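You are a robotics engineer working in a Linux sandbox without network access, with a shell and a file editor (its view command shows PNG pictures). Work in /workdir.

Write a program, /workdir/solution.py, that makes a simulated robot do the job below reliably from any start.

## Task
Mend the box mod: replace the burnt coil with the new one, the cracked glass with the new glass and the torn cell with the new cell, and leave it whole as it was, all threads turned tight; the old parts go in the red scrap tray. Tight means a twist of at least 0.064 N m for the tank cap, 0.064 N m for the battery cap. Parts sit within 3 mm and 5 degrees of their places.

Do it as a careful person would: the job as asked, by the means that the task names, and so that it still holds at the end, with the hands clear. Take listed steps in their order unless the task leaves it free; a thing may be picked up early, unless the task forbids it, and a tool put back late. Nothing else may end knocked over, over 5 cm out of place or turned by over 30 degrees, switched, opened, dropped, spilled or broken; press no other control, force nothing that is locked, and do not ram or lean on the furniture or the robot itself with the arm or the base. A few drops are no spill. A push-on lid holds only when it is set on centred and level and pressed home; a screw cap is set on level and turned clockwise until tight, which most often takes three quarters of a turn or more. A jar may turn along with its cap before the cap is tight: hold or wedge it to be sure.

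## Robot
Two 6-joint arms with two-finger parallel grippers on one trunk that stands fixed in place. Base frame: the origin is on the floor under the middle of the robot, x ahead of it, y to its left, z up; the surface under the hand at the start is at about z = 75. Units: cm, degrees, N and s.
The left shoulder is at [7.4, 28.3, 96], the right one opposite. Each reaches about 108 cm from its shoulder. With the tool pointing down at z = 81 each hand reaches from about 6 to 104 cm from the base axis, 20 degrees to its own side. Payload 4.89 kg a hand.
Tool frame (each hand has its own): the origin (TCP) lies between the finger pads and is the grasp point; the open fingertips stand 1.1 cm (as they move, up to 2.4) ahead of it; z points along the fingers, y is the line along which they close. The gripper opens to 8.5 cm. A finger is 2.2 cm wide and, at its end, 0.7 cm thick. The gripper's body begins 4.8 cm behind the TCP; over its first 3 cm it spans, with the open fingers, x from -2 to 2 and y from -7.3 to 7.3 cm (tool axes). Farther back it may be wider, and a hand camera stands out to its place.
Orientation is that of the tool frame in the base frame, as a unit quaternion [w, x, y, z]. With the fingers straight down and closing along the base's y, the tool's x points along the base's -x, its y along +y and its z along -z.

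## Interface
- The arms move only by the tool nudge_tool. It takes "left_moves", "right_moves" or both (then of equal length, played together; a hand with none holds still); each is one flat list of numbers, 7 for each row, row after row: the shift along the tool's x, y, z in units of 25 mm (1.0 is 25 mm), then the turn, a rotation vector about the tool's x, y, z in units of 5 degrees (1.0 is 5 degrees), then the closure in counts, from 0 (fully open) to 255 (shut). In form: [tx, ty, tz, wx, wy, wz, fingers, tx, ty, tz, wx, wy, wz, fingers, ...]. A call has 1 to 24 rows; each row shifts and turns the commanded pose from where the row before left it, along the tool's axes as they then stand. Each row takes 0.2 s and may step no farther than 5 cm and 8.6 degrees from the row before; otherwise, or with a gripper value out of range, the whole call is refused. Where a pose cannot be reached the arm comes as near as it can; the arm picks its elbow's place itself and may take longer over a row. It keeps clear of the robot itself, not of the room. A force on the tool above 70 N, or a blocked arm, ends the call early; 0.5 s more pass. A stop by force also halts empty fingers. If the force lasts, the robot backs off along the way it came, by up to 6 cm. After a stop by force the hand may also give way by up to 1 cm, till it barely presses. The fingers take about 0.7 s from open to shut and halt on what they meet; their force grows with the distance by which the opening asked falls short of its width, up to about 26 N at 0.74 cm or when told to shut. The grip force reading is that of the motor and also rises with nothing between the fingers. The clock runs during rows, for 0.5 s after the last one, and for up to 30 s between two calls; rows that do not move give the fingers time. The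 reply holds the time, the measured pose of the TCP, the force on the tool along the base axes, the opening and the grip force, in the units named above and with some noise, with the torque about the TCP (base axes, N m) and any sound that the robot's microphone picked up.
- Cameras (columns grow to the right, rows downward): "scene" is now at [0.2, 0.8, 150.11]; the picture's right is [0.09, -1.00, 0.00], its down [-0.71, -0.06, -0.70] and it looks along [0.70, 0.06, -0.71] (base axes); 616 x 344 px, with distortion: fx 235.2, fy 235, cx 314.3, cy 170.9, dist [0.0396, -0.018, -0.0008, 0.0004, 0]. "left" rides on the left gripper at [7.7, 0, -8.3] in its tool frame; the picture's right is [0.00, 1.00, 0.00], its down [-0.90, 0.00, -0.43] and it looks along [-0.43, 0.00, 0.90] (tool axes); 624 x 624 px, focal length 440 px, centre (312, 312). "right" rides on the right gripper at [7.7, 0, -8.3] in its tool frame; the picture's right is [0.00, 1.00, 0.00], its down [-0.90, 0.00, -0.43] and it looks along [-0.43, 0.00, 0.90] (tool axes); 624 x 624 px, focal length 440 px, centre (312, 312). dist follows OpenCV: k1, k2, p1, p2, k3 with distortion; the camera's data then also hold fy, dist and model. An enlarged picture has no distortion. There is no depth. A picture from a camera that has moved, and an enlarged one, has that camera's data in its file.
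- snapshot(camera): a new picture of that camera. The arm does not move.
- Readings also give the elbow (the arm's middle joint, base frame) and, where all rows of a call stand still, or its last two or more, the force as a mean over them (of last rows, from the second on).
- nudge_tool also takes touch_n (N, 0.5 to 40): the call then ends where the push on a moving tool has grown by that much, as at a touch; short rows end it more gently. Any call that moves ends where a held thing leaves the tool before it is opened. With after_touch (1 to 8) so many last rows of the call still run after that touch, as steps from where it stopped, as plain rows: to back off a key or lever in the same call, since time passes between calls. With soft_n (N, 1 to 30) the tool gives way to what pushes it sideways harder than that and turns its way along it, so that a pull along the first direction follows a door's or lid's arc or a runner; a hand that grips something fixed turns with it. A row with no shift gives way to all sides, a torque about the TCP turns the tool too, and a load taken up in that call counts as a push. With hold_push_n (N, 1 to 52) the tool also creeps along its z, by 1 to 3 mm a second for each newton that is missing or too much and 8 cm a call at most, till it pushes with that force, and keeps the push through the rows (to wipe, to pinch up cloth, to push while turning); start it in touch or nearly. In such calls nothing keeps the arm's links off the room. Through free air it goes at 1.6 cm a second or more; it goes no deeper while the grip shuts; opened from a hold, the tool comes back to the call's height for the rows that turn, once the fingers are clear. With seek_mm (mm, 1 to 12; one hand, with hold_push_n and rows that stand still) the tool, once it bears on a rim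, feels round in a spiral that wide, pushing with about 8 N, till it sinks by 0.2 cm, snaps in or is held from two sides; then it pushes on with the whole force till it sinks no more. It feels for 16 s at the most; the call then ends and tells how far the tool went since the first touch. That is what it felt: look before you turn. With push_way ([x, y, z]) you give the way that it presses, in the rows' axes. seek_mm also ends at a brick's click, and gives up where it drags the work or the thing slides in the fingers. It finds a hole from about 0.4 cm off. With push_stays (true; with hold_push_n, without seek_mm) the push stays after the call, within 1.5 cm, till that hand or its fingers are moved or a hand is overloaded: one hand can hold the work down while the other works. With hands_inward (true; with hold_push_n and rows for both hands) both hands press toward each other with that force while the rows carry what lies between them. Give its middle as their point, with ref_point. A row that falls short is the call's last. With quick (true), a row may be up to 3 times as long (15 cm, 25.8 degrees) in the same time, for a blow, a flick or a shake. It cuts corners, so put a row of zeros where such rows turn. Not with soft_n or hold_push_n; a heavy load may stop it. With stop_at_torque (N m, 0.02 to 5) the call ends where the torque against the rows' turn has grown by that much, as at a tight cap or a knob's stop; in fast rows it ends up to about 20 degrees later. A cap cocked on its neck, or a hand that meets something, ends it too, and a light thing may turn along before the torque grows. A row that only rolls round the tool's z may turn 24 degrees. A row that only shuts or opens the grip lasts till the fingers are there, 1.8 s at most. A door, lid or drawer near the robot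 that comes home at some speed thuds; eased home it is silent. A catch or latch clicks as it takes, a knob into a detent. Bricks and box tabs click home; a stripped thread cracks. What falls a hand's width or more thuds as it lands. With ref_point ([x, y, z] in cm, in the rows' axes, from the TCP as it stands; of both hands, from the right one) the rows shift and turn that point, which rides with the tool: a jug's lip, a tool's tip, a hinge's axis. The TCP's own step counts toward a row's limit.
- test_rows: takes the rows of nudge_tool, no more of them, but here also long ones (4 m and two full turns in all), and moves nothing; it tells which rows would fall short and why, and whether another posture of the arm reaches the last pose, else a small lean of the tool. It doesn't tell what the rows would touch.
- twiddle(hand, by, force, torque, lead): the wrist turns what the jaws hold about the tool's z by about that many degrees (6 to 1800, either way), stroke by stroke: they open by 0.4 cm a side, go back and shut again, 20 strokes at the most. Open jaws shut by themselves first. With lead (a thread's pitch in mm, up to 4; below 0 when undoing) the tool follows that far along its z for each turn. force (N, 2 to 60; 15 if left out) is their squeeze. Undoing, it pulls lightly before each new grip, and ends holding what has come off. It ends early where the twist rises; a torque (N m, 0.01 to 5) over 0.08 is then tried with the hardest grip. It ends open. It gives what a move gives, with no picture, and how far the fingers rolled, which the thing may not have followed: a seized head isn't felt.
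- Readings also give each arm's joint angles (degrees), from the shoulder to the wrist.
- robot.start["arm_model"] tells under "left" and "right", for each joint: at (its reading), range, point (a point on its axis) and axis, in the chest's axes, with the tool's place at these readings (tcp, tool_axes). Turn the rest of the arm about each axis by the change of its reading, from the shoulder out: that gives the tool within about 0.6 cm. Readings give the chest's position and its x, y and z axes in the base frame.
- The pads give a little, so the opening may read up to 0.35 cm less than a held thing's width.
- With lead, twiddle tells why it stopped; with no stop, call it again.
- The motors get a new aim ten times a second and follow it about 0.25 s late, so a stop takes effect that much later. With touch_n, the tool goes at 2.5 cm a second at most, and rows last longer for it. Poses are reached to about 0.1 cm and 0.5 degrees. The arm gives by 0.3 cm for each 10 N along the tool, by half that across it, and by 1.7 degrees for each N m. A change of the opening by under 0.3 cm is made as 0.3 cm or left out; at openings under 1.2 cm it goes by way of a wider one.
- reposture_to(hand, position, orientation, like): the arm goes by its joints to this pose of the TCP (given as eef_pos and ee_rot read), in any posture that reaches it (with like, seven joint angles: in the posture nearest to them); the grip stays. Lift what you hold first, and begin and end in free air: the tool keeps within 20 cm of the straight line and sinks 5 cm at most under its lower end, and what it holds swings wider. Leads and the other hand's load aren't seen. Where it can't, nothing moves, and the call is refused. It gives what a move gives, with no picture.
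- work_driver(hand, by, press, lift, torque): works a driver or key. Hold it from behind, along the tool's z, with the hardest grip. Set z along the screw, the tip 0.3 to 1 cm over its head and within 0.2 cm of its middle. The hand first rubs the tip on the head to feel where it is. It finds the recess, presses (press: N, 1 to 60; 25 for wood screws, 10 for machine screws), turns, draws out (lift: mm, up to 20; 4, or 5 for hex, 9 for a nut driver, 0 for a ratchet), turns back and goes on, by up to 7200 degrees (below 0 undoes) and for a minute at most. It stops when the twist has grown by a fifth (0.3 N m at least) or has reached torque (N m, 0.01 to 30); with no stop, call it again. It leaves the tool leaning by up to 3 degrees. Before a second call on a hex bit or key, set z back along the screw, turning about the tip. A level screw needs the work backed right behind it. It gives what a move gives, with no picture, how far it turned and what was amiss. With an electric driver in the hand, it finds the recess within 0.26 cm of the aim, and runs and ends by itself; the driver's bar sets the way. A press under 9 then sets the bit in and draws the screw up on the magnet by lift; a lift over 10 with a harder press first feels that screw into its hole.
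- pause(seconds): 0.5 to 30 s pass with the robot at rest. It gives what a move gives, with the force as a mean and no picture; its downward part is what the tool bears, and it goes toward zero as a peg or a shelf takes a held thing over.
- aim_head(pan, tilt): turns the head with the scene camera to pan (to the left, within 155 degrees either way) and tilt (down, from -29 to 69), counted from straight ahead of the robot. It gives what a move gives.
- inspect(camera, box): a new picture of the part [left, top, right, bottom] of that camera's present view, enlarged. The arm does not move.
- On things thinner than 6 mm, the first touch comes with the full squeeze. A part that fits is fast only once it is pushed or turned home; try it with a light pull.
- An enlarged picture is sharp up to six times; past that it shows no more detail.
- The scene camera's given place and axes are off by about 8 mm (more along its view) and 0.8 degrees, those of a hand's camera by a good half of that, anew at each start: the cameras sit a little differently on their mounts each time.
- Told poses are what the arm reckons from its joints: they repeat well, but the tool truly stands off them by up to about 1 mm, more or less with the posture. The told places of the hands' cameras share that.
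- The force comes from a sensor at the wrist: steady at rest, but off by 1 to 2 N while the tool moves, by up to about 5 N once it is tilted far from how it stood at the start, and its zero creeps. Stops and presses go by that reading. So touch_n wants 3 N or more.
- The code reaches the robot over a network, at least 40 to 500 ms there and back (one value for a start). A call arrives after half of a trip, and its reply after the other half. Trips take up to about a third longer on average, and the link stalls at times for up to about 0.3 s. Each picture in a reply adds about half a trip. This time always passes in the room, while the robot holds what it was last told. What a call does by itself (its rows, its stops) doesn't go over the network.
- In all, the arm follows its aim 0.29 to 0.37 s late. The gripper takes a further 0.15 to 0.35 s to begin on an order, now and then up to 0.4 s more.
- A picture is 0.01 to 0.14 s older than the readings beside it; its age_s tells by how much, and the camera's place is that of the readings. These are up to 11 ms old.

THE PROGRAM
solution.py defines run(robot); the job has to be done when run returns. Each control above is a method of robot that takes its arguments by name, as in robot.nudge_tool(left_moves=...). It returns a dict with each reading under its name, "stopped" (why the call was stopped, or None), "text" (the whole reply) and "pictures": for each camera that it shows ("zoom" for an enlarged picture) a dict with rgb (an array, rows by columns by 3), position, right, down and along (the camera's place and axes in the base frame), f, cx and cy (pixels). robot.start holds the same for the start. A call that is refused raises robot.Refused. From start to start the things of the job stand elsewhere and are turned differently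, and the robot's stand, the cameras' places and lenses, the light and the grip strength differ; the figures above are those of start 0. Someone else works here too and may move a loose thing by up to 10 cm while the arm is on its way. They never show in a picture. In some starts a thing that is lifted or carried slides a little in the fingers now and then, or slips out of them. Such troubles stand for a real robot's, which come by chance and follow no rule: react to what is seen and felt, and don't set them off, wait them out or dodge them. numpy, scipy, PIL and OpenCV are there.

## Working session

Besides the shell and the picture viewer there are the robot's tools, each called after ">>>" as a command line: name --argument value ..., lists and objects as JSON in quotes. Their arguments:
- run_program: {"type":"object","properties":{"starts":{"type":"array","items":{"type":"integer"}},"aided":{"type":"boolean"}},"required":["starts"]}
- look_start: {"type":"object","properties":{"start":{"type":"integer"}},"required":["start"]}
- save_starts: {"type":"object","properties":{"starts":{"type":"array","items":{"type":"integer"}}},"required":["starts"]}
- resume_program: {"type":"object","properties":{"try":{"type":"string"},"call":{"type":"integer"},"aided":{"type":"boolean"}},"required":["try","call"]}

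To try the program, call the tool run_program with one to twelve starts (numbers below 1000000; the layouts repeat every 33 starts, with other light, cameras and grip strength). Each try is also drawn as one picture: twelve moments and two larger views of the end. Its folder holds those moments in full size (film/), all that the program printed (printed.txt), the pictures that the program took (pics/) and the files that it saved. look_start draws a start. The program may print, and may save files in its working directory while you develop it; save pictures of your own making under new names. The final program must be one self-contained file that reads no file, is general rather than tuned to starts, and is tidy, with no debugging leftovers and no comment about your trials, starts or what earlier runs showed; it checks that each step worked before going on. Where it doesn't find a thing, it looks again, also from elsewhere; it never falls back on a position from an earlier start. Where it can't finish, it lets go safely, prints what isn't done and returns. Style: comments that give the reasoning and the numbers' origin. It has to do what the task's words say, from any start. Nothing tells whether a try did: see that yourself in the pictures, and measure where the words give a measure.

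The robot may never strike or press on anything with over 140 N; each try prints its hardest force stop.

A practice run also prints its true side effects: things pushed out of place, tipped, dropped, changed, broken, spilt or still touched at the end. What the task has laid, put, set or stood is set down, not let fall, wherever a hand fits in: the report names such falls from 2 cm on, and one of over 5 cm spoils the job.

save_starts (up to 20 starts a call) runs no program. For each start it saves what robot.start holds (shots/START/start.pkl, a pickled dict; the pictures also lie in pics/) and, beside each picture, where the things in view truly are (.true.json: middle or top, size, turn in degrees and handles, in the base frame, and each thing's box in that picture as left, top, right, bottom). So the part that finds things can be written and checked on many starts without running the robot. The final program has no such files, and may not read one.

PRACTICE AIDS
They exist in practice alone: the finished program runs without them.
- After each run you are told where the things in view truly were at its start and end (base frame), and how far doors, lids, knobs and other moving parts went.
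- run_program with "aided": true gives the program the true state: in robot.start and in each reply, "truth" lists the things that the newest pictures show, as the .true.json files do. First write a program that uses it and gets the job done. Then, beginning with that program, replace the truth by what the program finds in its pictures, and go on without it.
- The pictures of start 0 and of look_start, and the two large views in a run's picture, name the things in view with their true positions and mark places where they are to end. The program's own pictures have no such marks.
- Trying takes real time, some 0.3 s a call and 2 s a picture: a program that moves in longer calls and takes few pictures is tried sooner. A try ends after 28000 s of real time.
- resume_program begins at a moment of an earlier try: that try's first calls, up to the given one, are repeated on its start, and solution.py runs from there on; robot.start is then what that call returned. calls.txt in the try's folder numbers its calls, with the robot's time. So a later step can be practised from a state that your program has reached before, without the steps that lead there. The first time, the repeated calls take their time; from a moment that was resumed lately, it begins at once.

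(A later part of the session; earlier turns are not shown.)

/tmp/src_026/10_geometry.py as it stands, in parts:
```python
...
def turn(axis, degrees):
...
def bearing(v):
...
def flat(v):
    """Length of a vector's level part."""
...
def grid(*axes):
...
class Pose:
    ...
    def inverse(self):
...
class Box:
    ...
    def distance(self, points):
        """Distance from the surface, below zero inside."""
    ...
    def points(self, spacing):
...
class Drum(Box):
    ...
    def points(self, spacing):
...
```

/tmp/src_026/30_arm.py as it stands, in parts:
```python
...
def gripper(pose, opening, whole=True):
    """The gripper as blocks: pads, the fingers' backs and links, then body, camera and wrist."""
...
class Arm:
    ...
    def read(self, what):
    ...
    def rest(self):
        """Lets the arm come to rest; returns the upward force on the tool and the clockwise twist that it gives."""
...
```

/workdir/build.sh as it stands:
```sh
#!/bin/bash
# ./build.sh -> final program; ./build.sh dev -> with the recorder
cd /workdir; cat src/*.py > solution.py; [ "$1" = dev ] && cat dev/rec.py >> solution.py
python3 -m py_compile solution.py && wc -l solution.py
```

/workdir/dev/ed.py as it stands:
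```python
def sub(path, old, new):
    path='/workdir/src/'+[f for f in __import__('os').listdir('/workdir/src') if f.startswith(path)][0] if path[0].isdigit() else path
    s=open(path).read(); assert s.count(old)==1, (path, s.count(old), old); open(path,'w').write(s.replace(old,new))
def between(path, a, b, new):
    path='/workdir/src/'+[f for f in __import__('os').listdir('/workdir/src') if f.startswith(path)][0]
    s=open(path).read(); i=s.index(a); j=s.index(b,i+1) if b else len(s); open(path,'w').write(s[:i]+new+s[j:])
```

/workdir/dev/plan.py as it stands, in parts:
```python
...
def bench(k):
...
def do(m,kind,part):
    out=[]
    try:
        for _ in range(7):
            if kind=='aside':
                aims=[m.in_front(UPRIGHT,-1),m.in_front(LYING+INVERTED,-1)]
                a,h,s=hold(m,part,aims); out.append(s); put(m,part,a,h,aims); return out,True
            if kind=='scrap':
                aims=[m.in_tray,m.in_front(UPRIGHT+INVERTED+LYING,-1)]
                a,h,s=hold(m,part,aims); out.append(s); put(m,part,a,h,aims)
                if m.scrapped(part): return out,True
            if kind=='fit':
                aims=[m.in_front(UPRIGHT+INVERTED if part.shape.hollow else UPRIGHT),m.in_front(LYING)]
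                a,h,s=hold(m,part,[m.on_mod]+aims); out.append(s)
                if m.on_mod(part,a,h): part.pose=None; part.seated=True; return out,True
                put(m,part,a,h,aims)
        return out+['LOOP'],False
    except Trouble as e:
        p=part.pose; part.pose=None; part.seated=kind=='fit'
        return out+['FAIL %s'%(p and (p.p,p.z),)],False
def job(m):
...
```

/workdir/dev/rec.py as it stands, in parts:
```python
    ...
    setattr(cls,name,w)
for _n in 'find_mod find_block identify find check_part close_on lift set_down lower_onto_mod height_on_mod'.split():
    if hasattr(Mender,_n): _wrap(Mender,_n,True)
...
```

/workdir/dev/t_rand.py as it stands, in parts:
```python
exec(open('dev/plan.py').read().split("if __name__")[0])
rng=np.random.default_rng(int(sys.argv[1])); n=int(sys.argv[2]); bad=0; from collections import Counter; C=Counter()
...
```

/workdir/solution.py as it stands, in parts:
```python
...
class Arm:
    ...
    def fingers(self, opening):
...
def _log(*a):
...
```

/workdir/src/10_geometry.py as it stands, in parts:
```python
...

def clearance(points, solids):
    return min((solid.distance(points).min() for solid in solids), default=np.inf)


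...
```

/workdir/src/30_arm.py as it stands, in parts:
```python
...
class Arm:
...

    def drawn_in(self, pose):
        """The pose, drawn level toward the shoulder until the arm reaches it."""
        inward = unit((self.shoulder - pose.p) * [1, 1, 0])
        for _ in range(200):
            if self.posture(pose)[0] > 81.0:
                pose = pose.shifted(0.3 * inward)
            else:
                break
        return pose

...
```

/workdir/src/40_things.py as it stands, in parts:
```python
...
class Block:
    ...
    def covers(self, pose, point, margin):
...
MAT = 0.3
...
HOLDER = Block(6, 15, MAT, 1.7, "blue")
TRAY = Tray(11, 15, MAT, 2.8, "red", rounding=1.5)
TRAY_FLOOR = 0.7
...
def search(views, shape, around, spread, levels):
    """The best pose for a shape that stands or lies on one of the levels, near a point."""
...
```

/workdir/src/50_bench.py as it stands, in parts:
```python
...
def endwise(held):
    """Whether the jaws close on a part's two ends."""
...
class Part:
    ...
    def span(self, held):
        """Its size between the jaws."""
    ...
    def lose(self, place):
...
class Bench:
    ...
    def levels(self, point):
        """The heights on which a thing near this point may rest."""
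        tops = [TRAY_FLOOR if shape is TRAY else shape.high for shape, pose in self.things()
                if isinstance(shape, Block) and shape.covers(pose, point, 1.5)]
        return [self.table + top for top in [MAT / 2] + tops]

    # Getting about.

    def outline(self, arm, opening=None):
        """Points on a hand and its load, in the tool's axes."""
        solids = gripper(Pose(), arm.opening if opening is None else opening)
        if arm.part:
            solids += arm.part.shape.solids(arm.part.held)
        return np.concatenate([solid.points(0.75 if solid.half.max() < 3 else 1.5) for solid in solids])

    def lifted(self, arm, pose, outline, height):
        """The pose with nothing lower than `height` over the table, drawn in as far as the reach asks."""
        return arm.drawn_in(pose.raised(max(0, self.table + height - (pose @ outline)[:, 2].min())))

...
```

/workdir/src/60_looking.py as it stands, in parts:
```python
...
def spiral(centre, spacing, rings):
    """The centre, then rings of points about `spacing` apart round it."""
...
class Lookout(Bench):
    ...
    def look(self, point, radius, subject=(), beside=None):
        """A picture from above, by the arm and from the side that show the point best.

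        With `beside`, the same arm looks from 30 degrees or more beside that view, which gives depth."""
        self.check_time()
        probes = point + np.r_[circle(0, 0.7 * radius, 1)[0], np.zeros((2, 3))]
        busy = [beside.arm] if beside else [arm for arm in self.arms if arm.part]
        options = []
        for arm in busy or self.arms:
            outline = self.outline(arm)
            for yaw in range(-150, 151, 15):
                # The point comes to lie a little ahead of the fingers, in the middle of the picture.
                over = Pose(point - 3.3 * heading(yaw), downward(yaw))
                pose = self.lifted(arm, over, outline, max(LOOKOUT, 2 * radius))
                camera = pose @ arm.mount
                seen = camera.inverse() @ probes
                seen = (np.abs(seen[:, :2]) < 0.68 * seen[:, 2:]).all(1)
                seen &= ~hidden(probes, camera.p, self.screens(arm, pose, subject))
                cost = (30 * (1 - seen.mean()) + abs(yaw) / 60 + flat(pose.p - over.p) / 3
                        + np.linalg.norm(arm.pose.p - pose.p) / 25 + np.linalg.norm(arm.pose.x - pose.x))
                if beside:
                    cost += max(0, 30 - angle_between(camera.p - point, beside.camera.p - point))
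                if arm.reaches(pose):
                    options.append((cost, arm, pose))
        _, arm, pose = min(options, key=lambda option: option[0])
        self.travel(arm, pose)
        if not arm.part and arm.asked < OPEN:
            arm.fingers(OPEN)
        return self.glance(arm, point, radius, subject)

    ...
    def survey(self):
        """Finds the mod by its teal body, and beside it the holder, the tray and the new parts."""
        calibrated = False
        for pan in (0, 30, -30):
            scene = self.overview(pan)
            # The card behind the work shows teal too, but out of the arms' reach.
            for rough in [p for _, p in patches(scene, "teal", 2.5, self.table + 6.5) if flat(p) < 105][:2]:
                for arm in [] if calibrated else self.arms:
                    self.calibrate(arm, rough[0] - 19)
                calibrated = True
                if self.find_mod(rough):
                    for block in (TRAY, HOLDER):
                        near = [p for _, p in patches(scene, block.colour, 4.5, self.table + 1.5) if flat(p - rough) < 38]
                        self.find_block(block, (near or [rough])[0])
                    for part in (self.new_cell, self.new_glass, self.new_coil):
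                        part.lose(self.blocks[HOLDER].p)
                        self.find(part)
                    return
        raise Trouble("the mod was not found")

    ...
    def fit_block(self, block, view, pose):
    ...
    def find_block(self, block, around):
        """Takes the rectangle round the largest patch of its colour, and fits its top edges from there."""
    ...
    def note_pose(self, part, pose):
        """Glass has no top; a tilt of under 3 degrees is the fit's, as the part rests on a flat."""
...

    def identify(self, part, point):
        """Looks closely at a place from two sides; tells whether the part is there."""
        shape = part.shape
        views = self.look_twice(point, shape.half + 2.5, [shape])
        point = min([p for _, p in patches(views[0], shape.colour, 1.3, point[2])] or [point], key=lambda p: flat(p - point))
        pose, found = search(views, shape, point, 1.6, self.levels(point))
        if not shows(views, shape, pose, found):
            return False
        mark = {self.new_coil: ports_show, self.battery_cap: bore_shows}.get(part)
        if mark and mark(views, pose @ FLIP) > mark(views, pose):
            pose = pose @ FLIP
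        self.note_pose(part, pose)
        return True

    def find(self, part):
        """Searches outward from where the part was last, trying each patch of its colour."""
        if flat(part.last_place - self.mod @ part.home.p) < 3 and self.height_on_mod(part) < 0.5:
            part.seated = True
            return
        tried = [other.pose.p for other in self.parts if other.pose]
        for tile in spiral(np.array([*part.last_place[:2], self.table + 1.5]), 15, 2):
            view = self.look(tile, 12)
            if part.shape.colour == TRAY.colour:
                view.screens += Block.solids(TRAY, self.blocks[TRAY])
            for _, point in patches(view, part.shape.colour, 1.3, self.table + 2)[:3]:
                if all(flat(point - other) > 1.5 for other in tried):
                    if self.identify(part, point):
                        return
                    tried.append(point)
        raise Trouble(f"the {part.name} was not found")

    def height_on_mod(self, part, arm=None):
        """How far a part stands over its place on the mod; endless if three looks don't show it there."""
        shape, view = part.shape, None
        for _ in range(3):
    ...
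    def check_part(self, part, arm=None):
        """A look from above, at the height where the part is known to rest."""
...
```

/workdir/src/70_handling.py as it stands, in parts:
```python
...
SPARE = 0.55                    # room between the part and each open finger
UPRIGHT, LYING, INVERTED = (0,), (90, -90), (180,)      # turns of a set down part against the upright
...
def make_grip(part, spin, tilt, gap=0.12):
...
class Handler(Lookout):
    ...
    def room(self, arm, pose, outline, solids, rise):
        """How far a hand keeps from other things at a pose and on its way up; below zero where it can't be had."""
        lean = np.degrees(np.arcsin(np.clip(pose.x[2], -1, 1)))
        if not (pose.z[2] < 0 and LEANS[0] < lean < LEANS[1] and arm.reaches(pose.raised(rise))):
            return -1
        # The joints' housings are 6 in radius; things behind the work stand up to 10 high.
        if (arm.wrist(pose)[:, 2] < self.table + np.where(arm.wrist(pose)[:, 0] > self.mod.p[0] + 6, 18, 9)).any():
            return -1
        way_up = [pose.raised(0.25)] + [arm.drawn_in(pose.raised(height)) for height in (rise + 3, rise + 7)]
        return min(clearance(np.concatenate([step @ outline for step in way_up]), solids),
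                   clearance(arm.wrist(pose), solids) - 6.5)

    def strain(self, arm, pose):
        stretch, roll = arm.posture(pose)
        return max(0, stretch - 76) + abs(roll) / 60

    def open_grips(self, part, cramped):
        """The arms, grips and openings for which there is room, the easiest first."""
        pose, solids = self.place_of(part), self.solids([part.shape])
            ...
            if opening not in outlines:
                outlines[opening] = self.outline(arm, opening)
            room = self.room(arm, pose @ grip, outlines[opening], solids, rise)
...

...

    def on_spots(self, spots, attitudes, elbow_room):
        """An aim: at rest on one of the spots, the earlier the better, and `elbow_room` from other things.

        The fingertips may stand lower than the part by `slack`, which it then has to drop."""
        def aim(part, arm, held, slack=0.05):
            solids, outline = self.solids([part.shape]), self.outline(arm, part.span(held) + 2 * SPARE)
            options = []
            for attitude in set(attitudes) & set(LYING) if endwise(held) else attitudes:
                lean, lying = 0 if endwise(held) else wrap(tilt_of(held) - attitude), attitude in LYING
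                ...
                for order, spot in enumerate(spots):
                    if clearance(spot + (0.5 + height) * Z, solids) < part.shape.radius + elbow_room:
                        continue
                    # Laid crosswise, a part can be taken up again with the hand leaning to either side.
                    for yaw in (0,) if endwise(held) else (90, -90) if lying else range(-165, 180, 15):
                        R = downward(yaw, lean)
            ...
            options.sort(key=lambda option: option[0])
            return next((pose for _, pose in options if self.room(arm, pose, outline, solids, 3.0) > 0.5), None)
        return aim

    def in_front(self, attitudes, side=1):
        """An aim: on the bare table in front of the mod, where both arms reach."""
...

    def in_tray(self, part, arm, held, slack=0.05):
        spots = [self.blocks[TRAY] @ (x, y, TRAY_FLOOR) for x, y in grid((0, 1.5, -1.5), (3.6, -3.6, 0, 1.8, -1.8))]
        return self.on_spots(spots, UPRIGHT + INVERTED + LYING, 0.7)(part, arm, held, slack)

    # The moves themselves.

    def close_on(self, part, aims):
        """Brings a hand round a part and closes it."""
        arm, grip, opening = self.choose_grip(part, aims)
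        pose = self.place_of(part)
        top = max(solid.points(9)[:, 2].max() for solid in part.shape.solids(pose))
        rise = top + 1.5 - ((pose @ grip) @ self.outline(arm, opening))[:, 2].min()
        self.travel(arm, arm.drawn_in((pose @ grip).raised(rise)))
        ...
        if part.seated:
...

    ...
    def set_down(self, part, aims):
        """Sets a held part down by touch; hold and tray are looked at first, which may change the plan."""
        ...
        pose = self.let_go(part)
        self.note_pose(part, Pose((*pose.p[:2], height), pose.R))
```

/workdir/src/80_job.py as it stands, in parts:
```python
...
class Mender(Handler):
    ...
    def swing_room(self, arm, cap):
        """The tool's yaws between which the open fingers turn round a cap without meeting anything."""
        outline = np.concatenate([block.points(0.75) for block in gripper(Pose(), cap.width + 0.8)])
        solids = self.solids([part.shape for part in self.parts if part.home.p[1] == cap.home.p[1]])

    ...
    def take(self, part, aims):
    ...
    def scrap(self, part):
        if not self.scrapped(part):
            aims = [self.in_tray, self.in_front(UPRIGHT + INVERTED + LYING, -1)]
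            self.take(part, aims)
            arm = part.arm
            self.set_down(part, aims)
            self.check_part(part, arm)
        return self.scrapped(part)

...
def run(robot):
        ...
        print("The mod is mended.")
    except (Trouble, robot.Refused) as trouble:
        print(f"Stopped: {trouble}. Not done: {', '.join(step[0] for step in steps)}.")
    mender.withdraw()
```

```bash
cd /workdir && export OMP_NUM_THREADS=1 OPENBLAS_NUM_THREADS=1; cat > /tmp/fix6.py <<'EOF'
exec(open('dev/ed.py').read())
sub('10','''def clearance(points, solids):''','''def hull(solids):
    """Points all over some solids, closer together on the small ones."""
    return np.concatenate([solid.points(0.75 if solid.half.max() < 3.5 else 1.5) for solid in solids])


def clearance(points, solids):''')
between('50','    def outline','    def lifted','''    def outline(self, arm):
        """Points on a hand and its load, in the tool's axes."""
        return hull(gripper(Pose(), arm.opening) + (arm.part.shape.solids(arm.part.held) if arm.part else []))

''')
sub('50','''        return [self.table + top for top in [MAT / 2] + tops]
''','''        return [self.table + top for top in [MAT / 2] + tops]
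''')
sub('70','outlines[opening] = self.outline(arm, opening)','outlines[opening] = hull(gripper(Pose(), opening))')
sub('70','''            solids, outline = self.solids([part.shape]), self.outline(arm, part.span(held) + 2 * SPARE)
            options = []
''','''            outline = hull(gripper(Pose(), part.span(held) + 2 * SPARE) + part.shape.solids(held))
            solids, options = self.solids([part.shape]), []
''')
sub('70','((pose @ grip) @ self.outline(arm, opening))','((pose @ grip) @ hull(gripper(Pose(), opening)))')
sub('80','np.concatenate([block.points(0.75) for block in gripper(Pose(), cap.width + 0.8)])','hull(gripper(Pose(), cap.width + 0.8))')
sub('70','def on_spots(self, spots, attitudes, elbow_room):','def on_spots(self, spots, attitudes, elbow_room, for_good=False):')
sub('70','''                    for yaw in (0,) if endwise(held) else (90, -90) if lying else range(-165, 180, 15):''','''                    for yaw in range(-165, 181, 15) if for_good or not lying else (0,) if endwise(held) else (90, -90):''')
between('70','    def in_tray','    # The moves','''    def in_tray(self, part, arm, held, slack=0.05):
        """An aim: the small parts go to one end of the tray; the cell, unsteady on its foot, is laid in the rest."""
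        tall = part.shape.half > 2 * part.shape.radius + 0.5
        places = grid((-2.6, -1.3, -3.9, 0, 2.6), (0, 1, -1)) if tall else grid((4.2, -4.2, 2, -2, 0), (2.1, -2.1, 0))
        spots = [self.blocks[TRAY] @ (x, y, TRAY_FLOOR) for y, x in places]
        attitudes = LYING if tall else UPRIGHT + INVERTED + LYING
        return self.on_spots(spots, attitudes, 0.7, for_good=True)(part, arm, held, slack)

''')
sub('80','''            aims = [self.in_tray, self.in_front(UPRIGHT + INVERTED + LYING, -1)]
            self.take(part, aims)
            arm = part.arm
            self.set_down(part, aims)
            self.check_part(part, arm)
''','''            aims = [self.in_tray, self.in_front(LYING, -1), self.in_front(UPRIGHT + INVERTED, -1)]
            self.take(part, aims)
            self.set_down(part, aims)
''')
sub('70','''        self.note_pose(part, Pose((*pose.p[:2], height), pose.R))
''','''        self.note_pose(part, Pose((*pose.p[:2], height), pose.R))
        self.check_part(part, arm)
''')
sub('70','''        return max(0, stretch - 76) + abs(roll) / 60
''','''        return max(0, stretch - 76) + abs(roll) / 60 + arm.across(pose)
''')
sub('30','''    def drawn_in(self, pose):''','''    def across(self, pose):
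        """How far a pose lies on the other arm's ground, which begins 20 past the middle."""
        return max(0, -20 - self.side * pose.p[1])

    def drawn_in(self, pose):''')
sub('60','''flat(pose.p - over.p) / 3
''','''flat(pose.p - over.p) / 3 + arm.across(pose)
''')
sub('60','''                        part.lose(self.blocks[HOLDER].p)
                        self.find(part)
''','''                        self.seek(part, self.blocks[HOLDER].p)
''')
sub('60','''    def identify(self, part, point):''','''    def identify(self, part, point, levels):''')
sub('60','search(views, shape, point, 1.6, self.levels(point))','search(views, shape, point, 1.6, levels)')
between('60','    def find(self, part):','            if part.shape.colour == TRAY.colour','''    def find(self, part):
        """Looks for a lost part: on its own station if it was near that, then on the bench."""
        place, home = part.last_place, self.mod @ part.home.p
        if flat(place - home) < 4:
            part.seated = self.height_on_mod(part) < 0.5
            foot = home[2] - part.shape.half
            if part.seated or self.identify(part, home + 0.5 * Z, [foot + 0.4, foot + part.way_out]):
                return
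        # It may have been moved along with what it lay on.
        for block, pose in list(self.blocks.items()):
            if block.covers(pose, place, 1) and not self.fit_block(block, self.look(pose.p + Z, 12, [block]), pose):
                self.find_block(block, pose.p)
        self.seek(part, place)

    def seek(self, part, around):
        """Searches outward from a place, trying each patch of the part's colour."""
        tried = [other.pose.p for other in self.parts if other.pose]
        for tile in spiral(np.array([*around[:2], self.table + 1.5]), 15, 2):
            view = self.look(tile, 12)
''')
sub('60','if self.identify(part, point):','if self.identify(part, point, self.levels(point)):')
sub('80','''    except (Trouble, robot.Refused) as trouble:
        print(f"Stopped''','''    except Exception as trouble:        # whatever ends the job, the hands are freed
        print(f"Stopped''')
sub('dev/plan.py',"aims=[m.in_tray,m.in_front(UPRIGHT+INVERTED+LYING,-1)]","aims=[m.in_tray,m.in_front(LYING,-1),m.in_front(UPRIGHT+INVERTED,-1)]")
sub('dev/rec.py',"identify find check_part","identify find seek check_part")
EOF
python3 /tmp/fix6.py; (python3 dev/plan.py 0 2 4 6 8 10 12 14 16 18 > /tmp/a.txt & python3 dev/plan.py 1 3 5 7 9 11 13 15 17 19 > /tmp/b.txt; wait); cat /tmp/a.txt /tmp/b.txt
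```

```text
Still running in the background as job /tmp/bash_jobs.1000/4bd750605fa3 (pid 6217).
```

```bash
cat /tmp/a.txt /tmp/b.txt
```

```text
0 [74.8  2.8] r0 | r0 | r0 | l52 l0 | l0 | r0 | r0 | r0 r-40 | l0 | r0 31s
2 [84.8  2.8] l0 | l0 r0 | l0 r0 | l52 l0 | l0 | l0 | l0 | l0 r50 | l0 | r0 45s
4 [79.8 -2.2] r0 | r0 | r0 | l-90 r52 l0 | l52 l0 | r0 | r0 | r0 r-40 | l0 | r0 30s
6 [ 79.8 -12.2] r0 | r0 | r0 | l-90 r52 r0 | r0 | r0 | r0 | r0 r-40 r-90 | r0 | r0 32s
8 [84.8  7.8] l0 | l0 r0 | l0 r0 | l-102 l52 l0 | l0 | l0 | l0 | l0 l-40 l-90 l-90 l-90 l-90 l-90 LOOP | l0 | l0 344s
10 [84.8 -7.2] r0 | r0 | r0 | l-40 r0 | l-10 r0 | r0 | r0 | r0 r50 | l0 r0 | r0 28s
1 [79.8  2.8] l0 | r0 | r0 | l52 l0 | l-40 l0 | r0 | r0 | r0 r-40 | l0 | r0 39s
3 [79.8  2.8] l0 | r0 | r0 | l52 l0 | l0 | r0 | r0 | r0 r50 | l52 l0 | r0 31s
5 [79.8 -7.2] r0 | r0 | r0 | l52 l0 | l52 l0 | r0 | r0 | r0 r50 | l0 | r0 41s
7 [79.8  7.8] l0 | l0 | r0 | l-40 l0 | l0 | l0 | l0 | l0 l-40 l-90 l-90 l-90 l-90 l-90 LOOP | l52 l0 | r0 452s
```

```bash
kill -- -$(cat /tmp/bash_jobs.1000/4bd750605fa3/pid); cd /workdir && export OMP_NUM_THREADS=1 OPENBLAS_NUM_THREADS=1; cat > /tmp/v.py <<'EOF'
exec(open('dev/plan.py').read().split("if __name__")[0])
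for k in (7,8,6):
    m=bench(k)
    for s in job(m)[:3]: do(m,*s)
    T=m.blocks[TRAY]; print(k,T.p,bearing(T.x),[T.inverse()@p.pose.p for p in(m.old_glass,m.old_coil)])
    m.old_cell.seated=False
    for tilt in(-40,50,90):
        t=time.time(); r=m.in_tray(m.old_cell,m.arms[1],make_grip(m.old_cell,0,tilt).inverse()); print('  ',tilt,r and (T.inverse()@r.p,r.z),'%.1f'%(time.time()-t))
EOF
timeout 300 python3 /tmp/v.py
```

```text
7 [84.9 -9.2 75. ] -19.0 [array([-2.1,  2. ,  2.1]), array([ 0. , -4.2,  2. ])]
   -40 None 0.7
   50 None 0.8
   90 None 1.4
8 [ 88.5 -14.1  75. ] 15.999999999999996 [array([-2.1,  2. ,  2.1]), array([ 0. , -4.2,  2. ])]
   -40 None 0.7
   50 None 0.8
   90 None 1.2
6 [ 83.6 -31.6  75. ] -23.000000000000004 [array([0. , 4.2, 2.1]), array([ 2.1, -2. ,  2. ])]
   -40 None 1.7
   50 None 2.1
   90 (array([-1. , -2.6,  3.2]), array([ 0.,  0., -1.])) 0.2
```

```bash
cd /workdir && export OMP_NUM_THREADS=1 OPENBLAS_NUM_THREADS=1; cat > /tmp/fix7.py <<'EOF'
exec(open('dev/ed.py').read())
between('70','    def in_tray','    # The moves','''    def in_tray(self, part, arm, held, slack=0.05):
        """An aim: the small parts fill the tray from its near end; the cell, unsteady on its foot, is laid down."""
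        tray, tall = self.blocks[TRAY], part.shape.half > 3 * part.shape.radius
        near = np.sign(tray.y @ (arm.shoulder - tray.p))
        rows = (-2.9, -1.5, 0, 1.5, 2.9) if tall else (4.5, 1.5, -4.5, 3, 0, -1.5, -3)
        spots = [tray @ (x, y * near, TRAY_FLOOR) for y, x in grid(rows, (0, 0.7, -0.7) + (2, -2) * (not tall))]
        attitudes = LYING if tall else UPRIGHT + INVERTED + LYING
        return self.on_spots(spots, attitudes, 0.4, for_good=True)(part, arm, held, slack)

''')
sub('70','solids, 3.0) > 0.5), None)','solids, 3.0) > margin), None)')
sub('70','''        def aim(part, arm, held, slack=0.05):
''','''        margin = min(0.5, elbow_room)

        def aim(part, arm, held, slack=0.05):
''')
sub('70','''self.on_spots(spots, attitudes, 0.4, for_good=True)''','''self.on_spots(spots, attitudes, 0.3, for_good=True)''')
sub('10','''def clearance(points, solids):
    return min((solid.distance(points).min() for solid in solids), default=np.inf)
''','''def clearance(points, solids, enough=10):
    """The least distance between points and solids, up to `enough`."""
    for solid in solids:
        near = np.linalg.norm(points - solid.pose.p, axis=-1) < np.linalg.norm(solid.half) + enough
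        enough = solid.distance(points[near]).min(initial=enough)
    return enough
''')
sub('70','for step in way_up]), solids),','for step in way_up]), solids, 1),')
sub('70','clearance(spot + (0.5 + height) * Z, solids)','clearance(spot[None] + (0.5 + height) * Z, solids)')
EOF
python3 /tmp/fix7.py; cat > dev/t_tray.py <<'EOF'
exec(open('dev/plan.py').read().split("if __name__")[0])
rng=np.random.default_rng(1)
for k in map(int,sys.argv[2:]):
    m=bench(k); T=m.blocks[TRAY]
    if int(sys.argv[1]):
        rng=np.random.default_rng(k+100*int(sys.argv[1])); T=m.blocks[TRAY]=Pose(m.mod.p+(rng.uniform(1,8),-rng.uniform(17,24),0),turn(Z,rng.uniform(-40,40)))
    t=time.time(); J=job(m); out=[do(m,*J[i])[0] for i in(0,1,2,6,7)]
    print(k,T.p[:2],'%.0f'%bearing(T.x),' | '.join(' '.join(o) for o in out),*[(T.inverse()@p.pose.p)[:2] for p in(m.old_glass,m.old_coil,m.old_cell) if p.pose],'%.0fs'%(time.time()-t),flush=True)
EOF
(timeout 500 python3 dev/t_tray.py 0 0 2 4 6 8 10 12 14 16 18 > /tmp/a.txt & timeout 500 python3 dev/t_tray.py 0 1 3 5 7 9 11 13 15 17 19 > /tmp/b.txt; wait); cat /tmp/a.txt /tmp/b.txt
```

```text
0 [ 76.2 -14.7] -9 r0 | r0 | r0 | r0 | r0 r-40 [ 0.  -4.5] [ 2.  -1.5] [0.  2.9] 6s
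2 [ 86.6 -20. ] -13 l0 | l0 r0 | l0 r0 | l0 | l0 r-40 [-0.  -4.5] [ 2.  -1.5] [-0.   2.9] 12s
4 [ 85.  -18.9] 0 r0 | r0 | r0 | r0 | r0 r50 [ 0.  -1.5] [ 0.  -4.5] [0.  2.9] 5s
6 [ 83.6 -31.6] -23 r0 | r0 | r0 | r0 | r0 r-40 [ 0.  -4.5] [ 2.  -1.5] [-0.   2.9] 3s
8 [ 88.5 -14.1] 16 l0 | l0 r0 | l0 r0 | l0 | l0 r-40 [ 0.  -4.5] [ 0.  -1.5] [0.  2.9] 11s
10 [ 87.7 -26.1] -1 r0 | r0 | r0 | r0 | r0 r50 [ 0.  -1.5] [ 0.  -4.5] [-0.   2.9] 4s
12 [ 92.  -14.8] 3 l0 | l0 r0 | l0 r0 | l0 | l0 r-40 [-0.  -4.5] [-2.  -1.5] [0.7 2.9] 13s
14 [ 92.1 -31.2] -7 r0 | r0 | r0 | r0 | r0 r-40 [ 0.  -1.5] [ 0.  -4.5] [0.  2.9] 5s
16 [ 92.3 -35.7] 2 r0 | r0 | r0 | r0 | r0 r-40 [-0.  -1.5] [ 0.  -4.5] [-0.7  2.9] 5s
18 [ 93.2 -33.9] -16 r0 | r0 | r0 | r0 | r0 r-40 [ 0.  -4.5] [ 0.  -1.5] [0.  2.9] 5s
1 [ 81.6 -15.4] 0 l0 | r0 | l0 | r0 | r0 r-40 r-90 [ 0.  -1.5] [-2.  3.] [0.7 2.9] 11s
3 [ 83.9 -19.7] 20 l0 | r0 | r0 | r0 | r0 r-40 [-0.   4.5] [2.  1.5] [-0.  -2.9] 7s
5 [ 84.4 -29.3] -38 r0 | r0 | r0 | r0 | r0 r-40 [-0.  -4.5] [ 0.7 -1.5] [0.  2.9] 5s
7 [84.9 -9.2] -19 l0 | r0 | l0 | l0 | l0 r-40 [ 0.  -4.5] [-2.  3.] [0.7 1.5] 7s
9 [ 87.4 -29.6] -19 r0 | r0 | r0 | r0 | r0 r-40 [ 0.  -4.5] [ 2.  -1.5] [0.  2.9] 6s
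11 [ 85.8 -34.1] 1 r0 | r0 | r0 | r0 | r0 r-40 [ 0.  -1.5] [ 0.  -4.5] [-0.7  2.9] 6s
13 [ 84.6 -21.2] -18 r0 | r0 | r0 | r0 | r0 r-40 [-0.  -4.5] [-0.  -1.5] [0.  2.9] 6s
15 [ 86.4 -26.9] 12 r0 | r0 | r0 | r0 | r0 r-40 [0.  1.5] [0.  4.5] [ 0.7 -2.9] 6s
17 [ 86.9 -22. ] -1 r0 | r0 | r0 | r0 | r0 l-40 [ 0.  -1.5] [ 0.  -4.5] [0.  2.9] 4s
19 [ 83.7 -16. ] -26 l0 | r0 | r0 | r0 | r0 r-40 [-0.  -4.5] [-0.  -1.5] [-0.   2.9] 4s
```

```bash
cd /workdir && export OMP_NUM_THREADS=1 OPENBLAS_NUM_THREADS=1; cat > /tmp/fix8.py <<'EOF'
exec(open('dev/ed.py').read())
between('70','    def in_tray','        attitudes = LYING','''    def in_tray(self, part, arm, held, slack=0.05):
        """An aim: the small parts share the tray's outer half; the cell, unsteady on its foot, is laid in the rest."""
        tray, tall = self.blocks[TRAY], part.shape.half > 3 * part.shape.radius
        outward = np.sign(tray.y @ (tray.p - self.mod.p))
        rows = (-2.9, -1.5, 0, 1.5, 2.9) if tall else (4.5, 1.5, 3, 0)
        spots = [tray @ (x, y * outward, TRAY_FLOOR) for y, x in grid(rows, (0, 0.7, -0.7) + (2, -2) * (not tall))]
''')
EOF
python3 /tmp/fix8.py; (timeout 500 python3 dev/t_tray.py 0 1 3 7 8 12 15 19 > /tmp/a.txt & timeout 500 python3 dev/t_tray.py 1 $(seq 0 19) > /tmp/b.txt; wait); cat /tmp/a.txt /tmp/b.txt | cut -c1-120
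```

```text
1 [ 81.6 -15.4] 0 l0 | r0 | r0 | r0 | r0 l-40 [ 0.  -1.5] [ 0.  -4.5] [0.  2.9] 6s
3 [ 83.9 -19.7] 20 l0 | r0 | r0 | r0 | r0 r-40 [ 0.  -4.5] [-0.  -1.5] [-0.   2.9] 6s
7 [84.9 -9.2] -19 l0 | r0 | r0 | l0 | l0 r-40 [ 0.  -4.5] [ 0.  -1.5] [0.  2.9] 4s
8 [ 88.5 -14.1] 16 l0 | l0 r0 | l0 r0 | l0 | l0 r-40 [ 0.  -4.5] [ 0.  -1.5] [0.  2.9] 10s
12 [ 92.  -14.8] 3 l0 | l0 r0 | l0 r0 | l0 | l0 r-40 [-0.  -4.5] [-2.  -1.5] [0.7 2.9] 12s
15 [ 86.4 -26.9] 12 r0 | r0 | r0 | r0 | r0 r-40 [ 0.  -4.5] [-2.  -1.5] [0.  2.9] 3s
19 [ 83.7 -16. ] -26 l0 | r0 | r0 | r0 | r0 r-40 [-0.  -4.5] [-0.  -1.5] [-0.   2.9] 3s
0 [ 81.6 -18.4] -17 r0 | r0 | r0 | r0 | r0 r-40 [ 0.  -4.5] [ 0.  -1.5] [0.  2.9] 4s
1 [ 87.4 -16.7] 23 l0 | r0 | r0 | r0 | r0 r-40 [-0.  -4.5] [-0.  -1.5] [0.  2.9] 5s
2 [ 86.9 -18.3] 26 l0 | l0 r0 | l0 r0 | l0 | l0 r-40 [ 0.  -4.5] [ 0.  -1.5] [0.  2.9] 11s
3 [ 83.  -15.8] -25 l0 | r0 | r0 | r0 | r0 r-40 [ 0.  -4.5] [-0.  -1.5] [-0.   2.9] 4s
4 [ 86.7 -24. ] -23 r0 | r0 | r0 | r0 | r0 r-40 [ 0.  -4.5] [-0.  -1.5] [-0.   2.9] 3s
5 [ 85.3 -31.1] -32 r0 | r0 | r0 | r0 | r0 r-40 [ 0.  -4.5] [ 0.7 -1.5] [0.  2.9] 4s
6 [ 87.7 -29.5] -30 r0 | r0 | r0 | r0 | r0 r-40 [ 0.  -4.5] [ 2.  -1.5] [0.  2.9] 5s
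7 [ 85.3 -12.5] 0 l0 | r0 | r0 | l0 | l0 l-40 [ 0.  -1.5] [ 0.  -4.5] [-0.   2.9] 7s
8 [ 91.8 -13.6] -31 l0 | l0 r0 | l0 r0 | l0 | l0 r-40 [ 0.  -4.5] [ 0.7 -1.5] [0.  2.9] 8s
9 [ 89.6 -35.1] 20 r0 | r0 | r0 | r0 | r0 r-40 [-0.  -4.5] [-0.  -1.5] [0.  2.9] 4s
10 [ 92.3 -27.8] 17 r0 | r0 | r0 | r0 | r0 r-40 [ 0.  -1.5] [ 0.  -4.5] [-0.7  2.9] 5s
11 [ 86.9 -30.4] 0 r0 | r0 | r0 | r0 | r0 r-40 [ 0.  -1.5] [ 0.  -4.5] [-0.7  2.9] 4s
12 [ 86.6 -15.1] 24 l0 | l0 r0 | l0 r0 | l0 | l0 r-40 [ 0.  -4.5] [ 0.  -1.5] [0.  2.9] 10s
13 [ 81.3 -20.3] -28 r0 | r0 | r0 | r0 | r0 r-40 [ 0.  -4.5] [-0.  -1.5] [-0.   2.9] 3s
14 [ 90.9 -30.2] -5 r0 | r0 | r0 | r0 | r0 r-40 [-0.  -1.5] [-0.  -4.5] [0.  2.9] 3s
15 [ 85.7 -28.4] 4 r0 | r0 | r0 | r0 | r0 r-40 [-0.  -4.5] [ 0.  -1.5] [0.  2.9] 4s
16 [ 92.  -35.3] 37 r0 | r0 | r0 | r0 | r0 r-40 [ 0.  -1.5] [ 0.  -4.5] [0.  2.9] 4s
17 [ 91.9 -20.3] 8 r0 | r0 | r0 | r0 | r0 r-40 [ 0.  -4.5] [-2.  -1.5] [0.  2.9] 4s
18 [ 97.3 -35.8] -18 r0 | r0 | r0 | r0 | r0 r-40 [ 0.  -4.5] [-2.  -1.5] [-0.   2.9] 4s
19 [ 87.5 -19.3] 26 l0 | r0 | r0 | r0 | r0 r-40 [-0.  -4.5] [ 0.  -1.5] [-0.   2.9] 5s
```

```bash
cd /workdir && cat > dev/x_drop.py <<'EOF'

# ---- experiment: let held parts fall now and then, to practise the recovery
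_follow=Arm.follow; _RNG=[]; _DROPS=[]
def _drop_follow(self,poses,**stops):
    if not _RNG: _RNG.append(np.random.default_rng(int(np.asarray(self.robot.start['pictures']['scene']['rgb']).sum())))
    rng=_RNG[0]
    if self.part and not self.part.seated and not stops and len(poses)>5 and len(_DROPS)<4 and self.part.name not in _DROPS and rng.uniform()<.25:
        k=int(rng.integers(2,len(poses))); _follow(self,poses[:k]); _DROPS.append(self.part.name)
        p=(self.pose@self.part.held).p; _log('!! DROP',self.part.name,p); print('drop',self.part.name,np.round(p-_M[0].mod.p))
        asked=self.asked; self.fingers(self.opening+1.2); self.fingers(asked); return True
    return _follow(self,poses,**stops)
Arm.follow=_drop_follow
_CAP=2200
EOF
./build.sh dev && cat dev/x_drop.py >> solution.py && python3 -c "import solution"
```

```text
1739 solution.py
```

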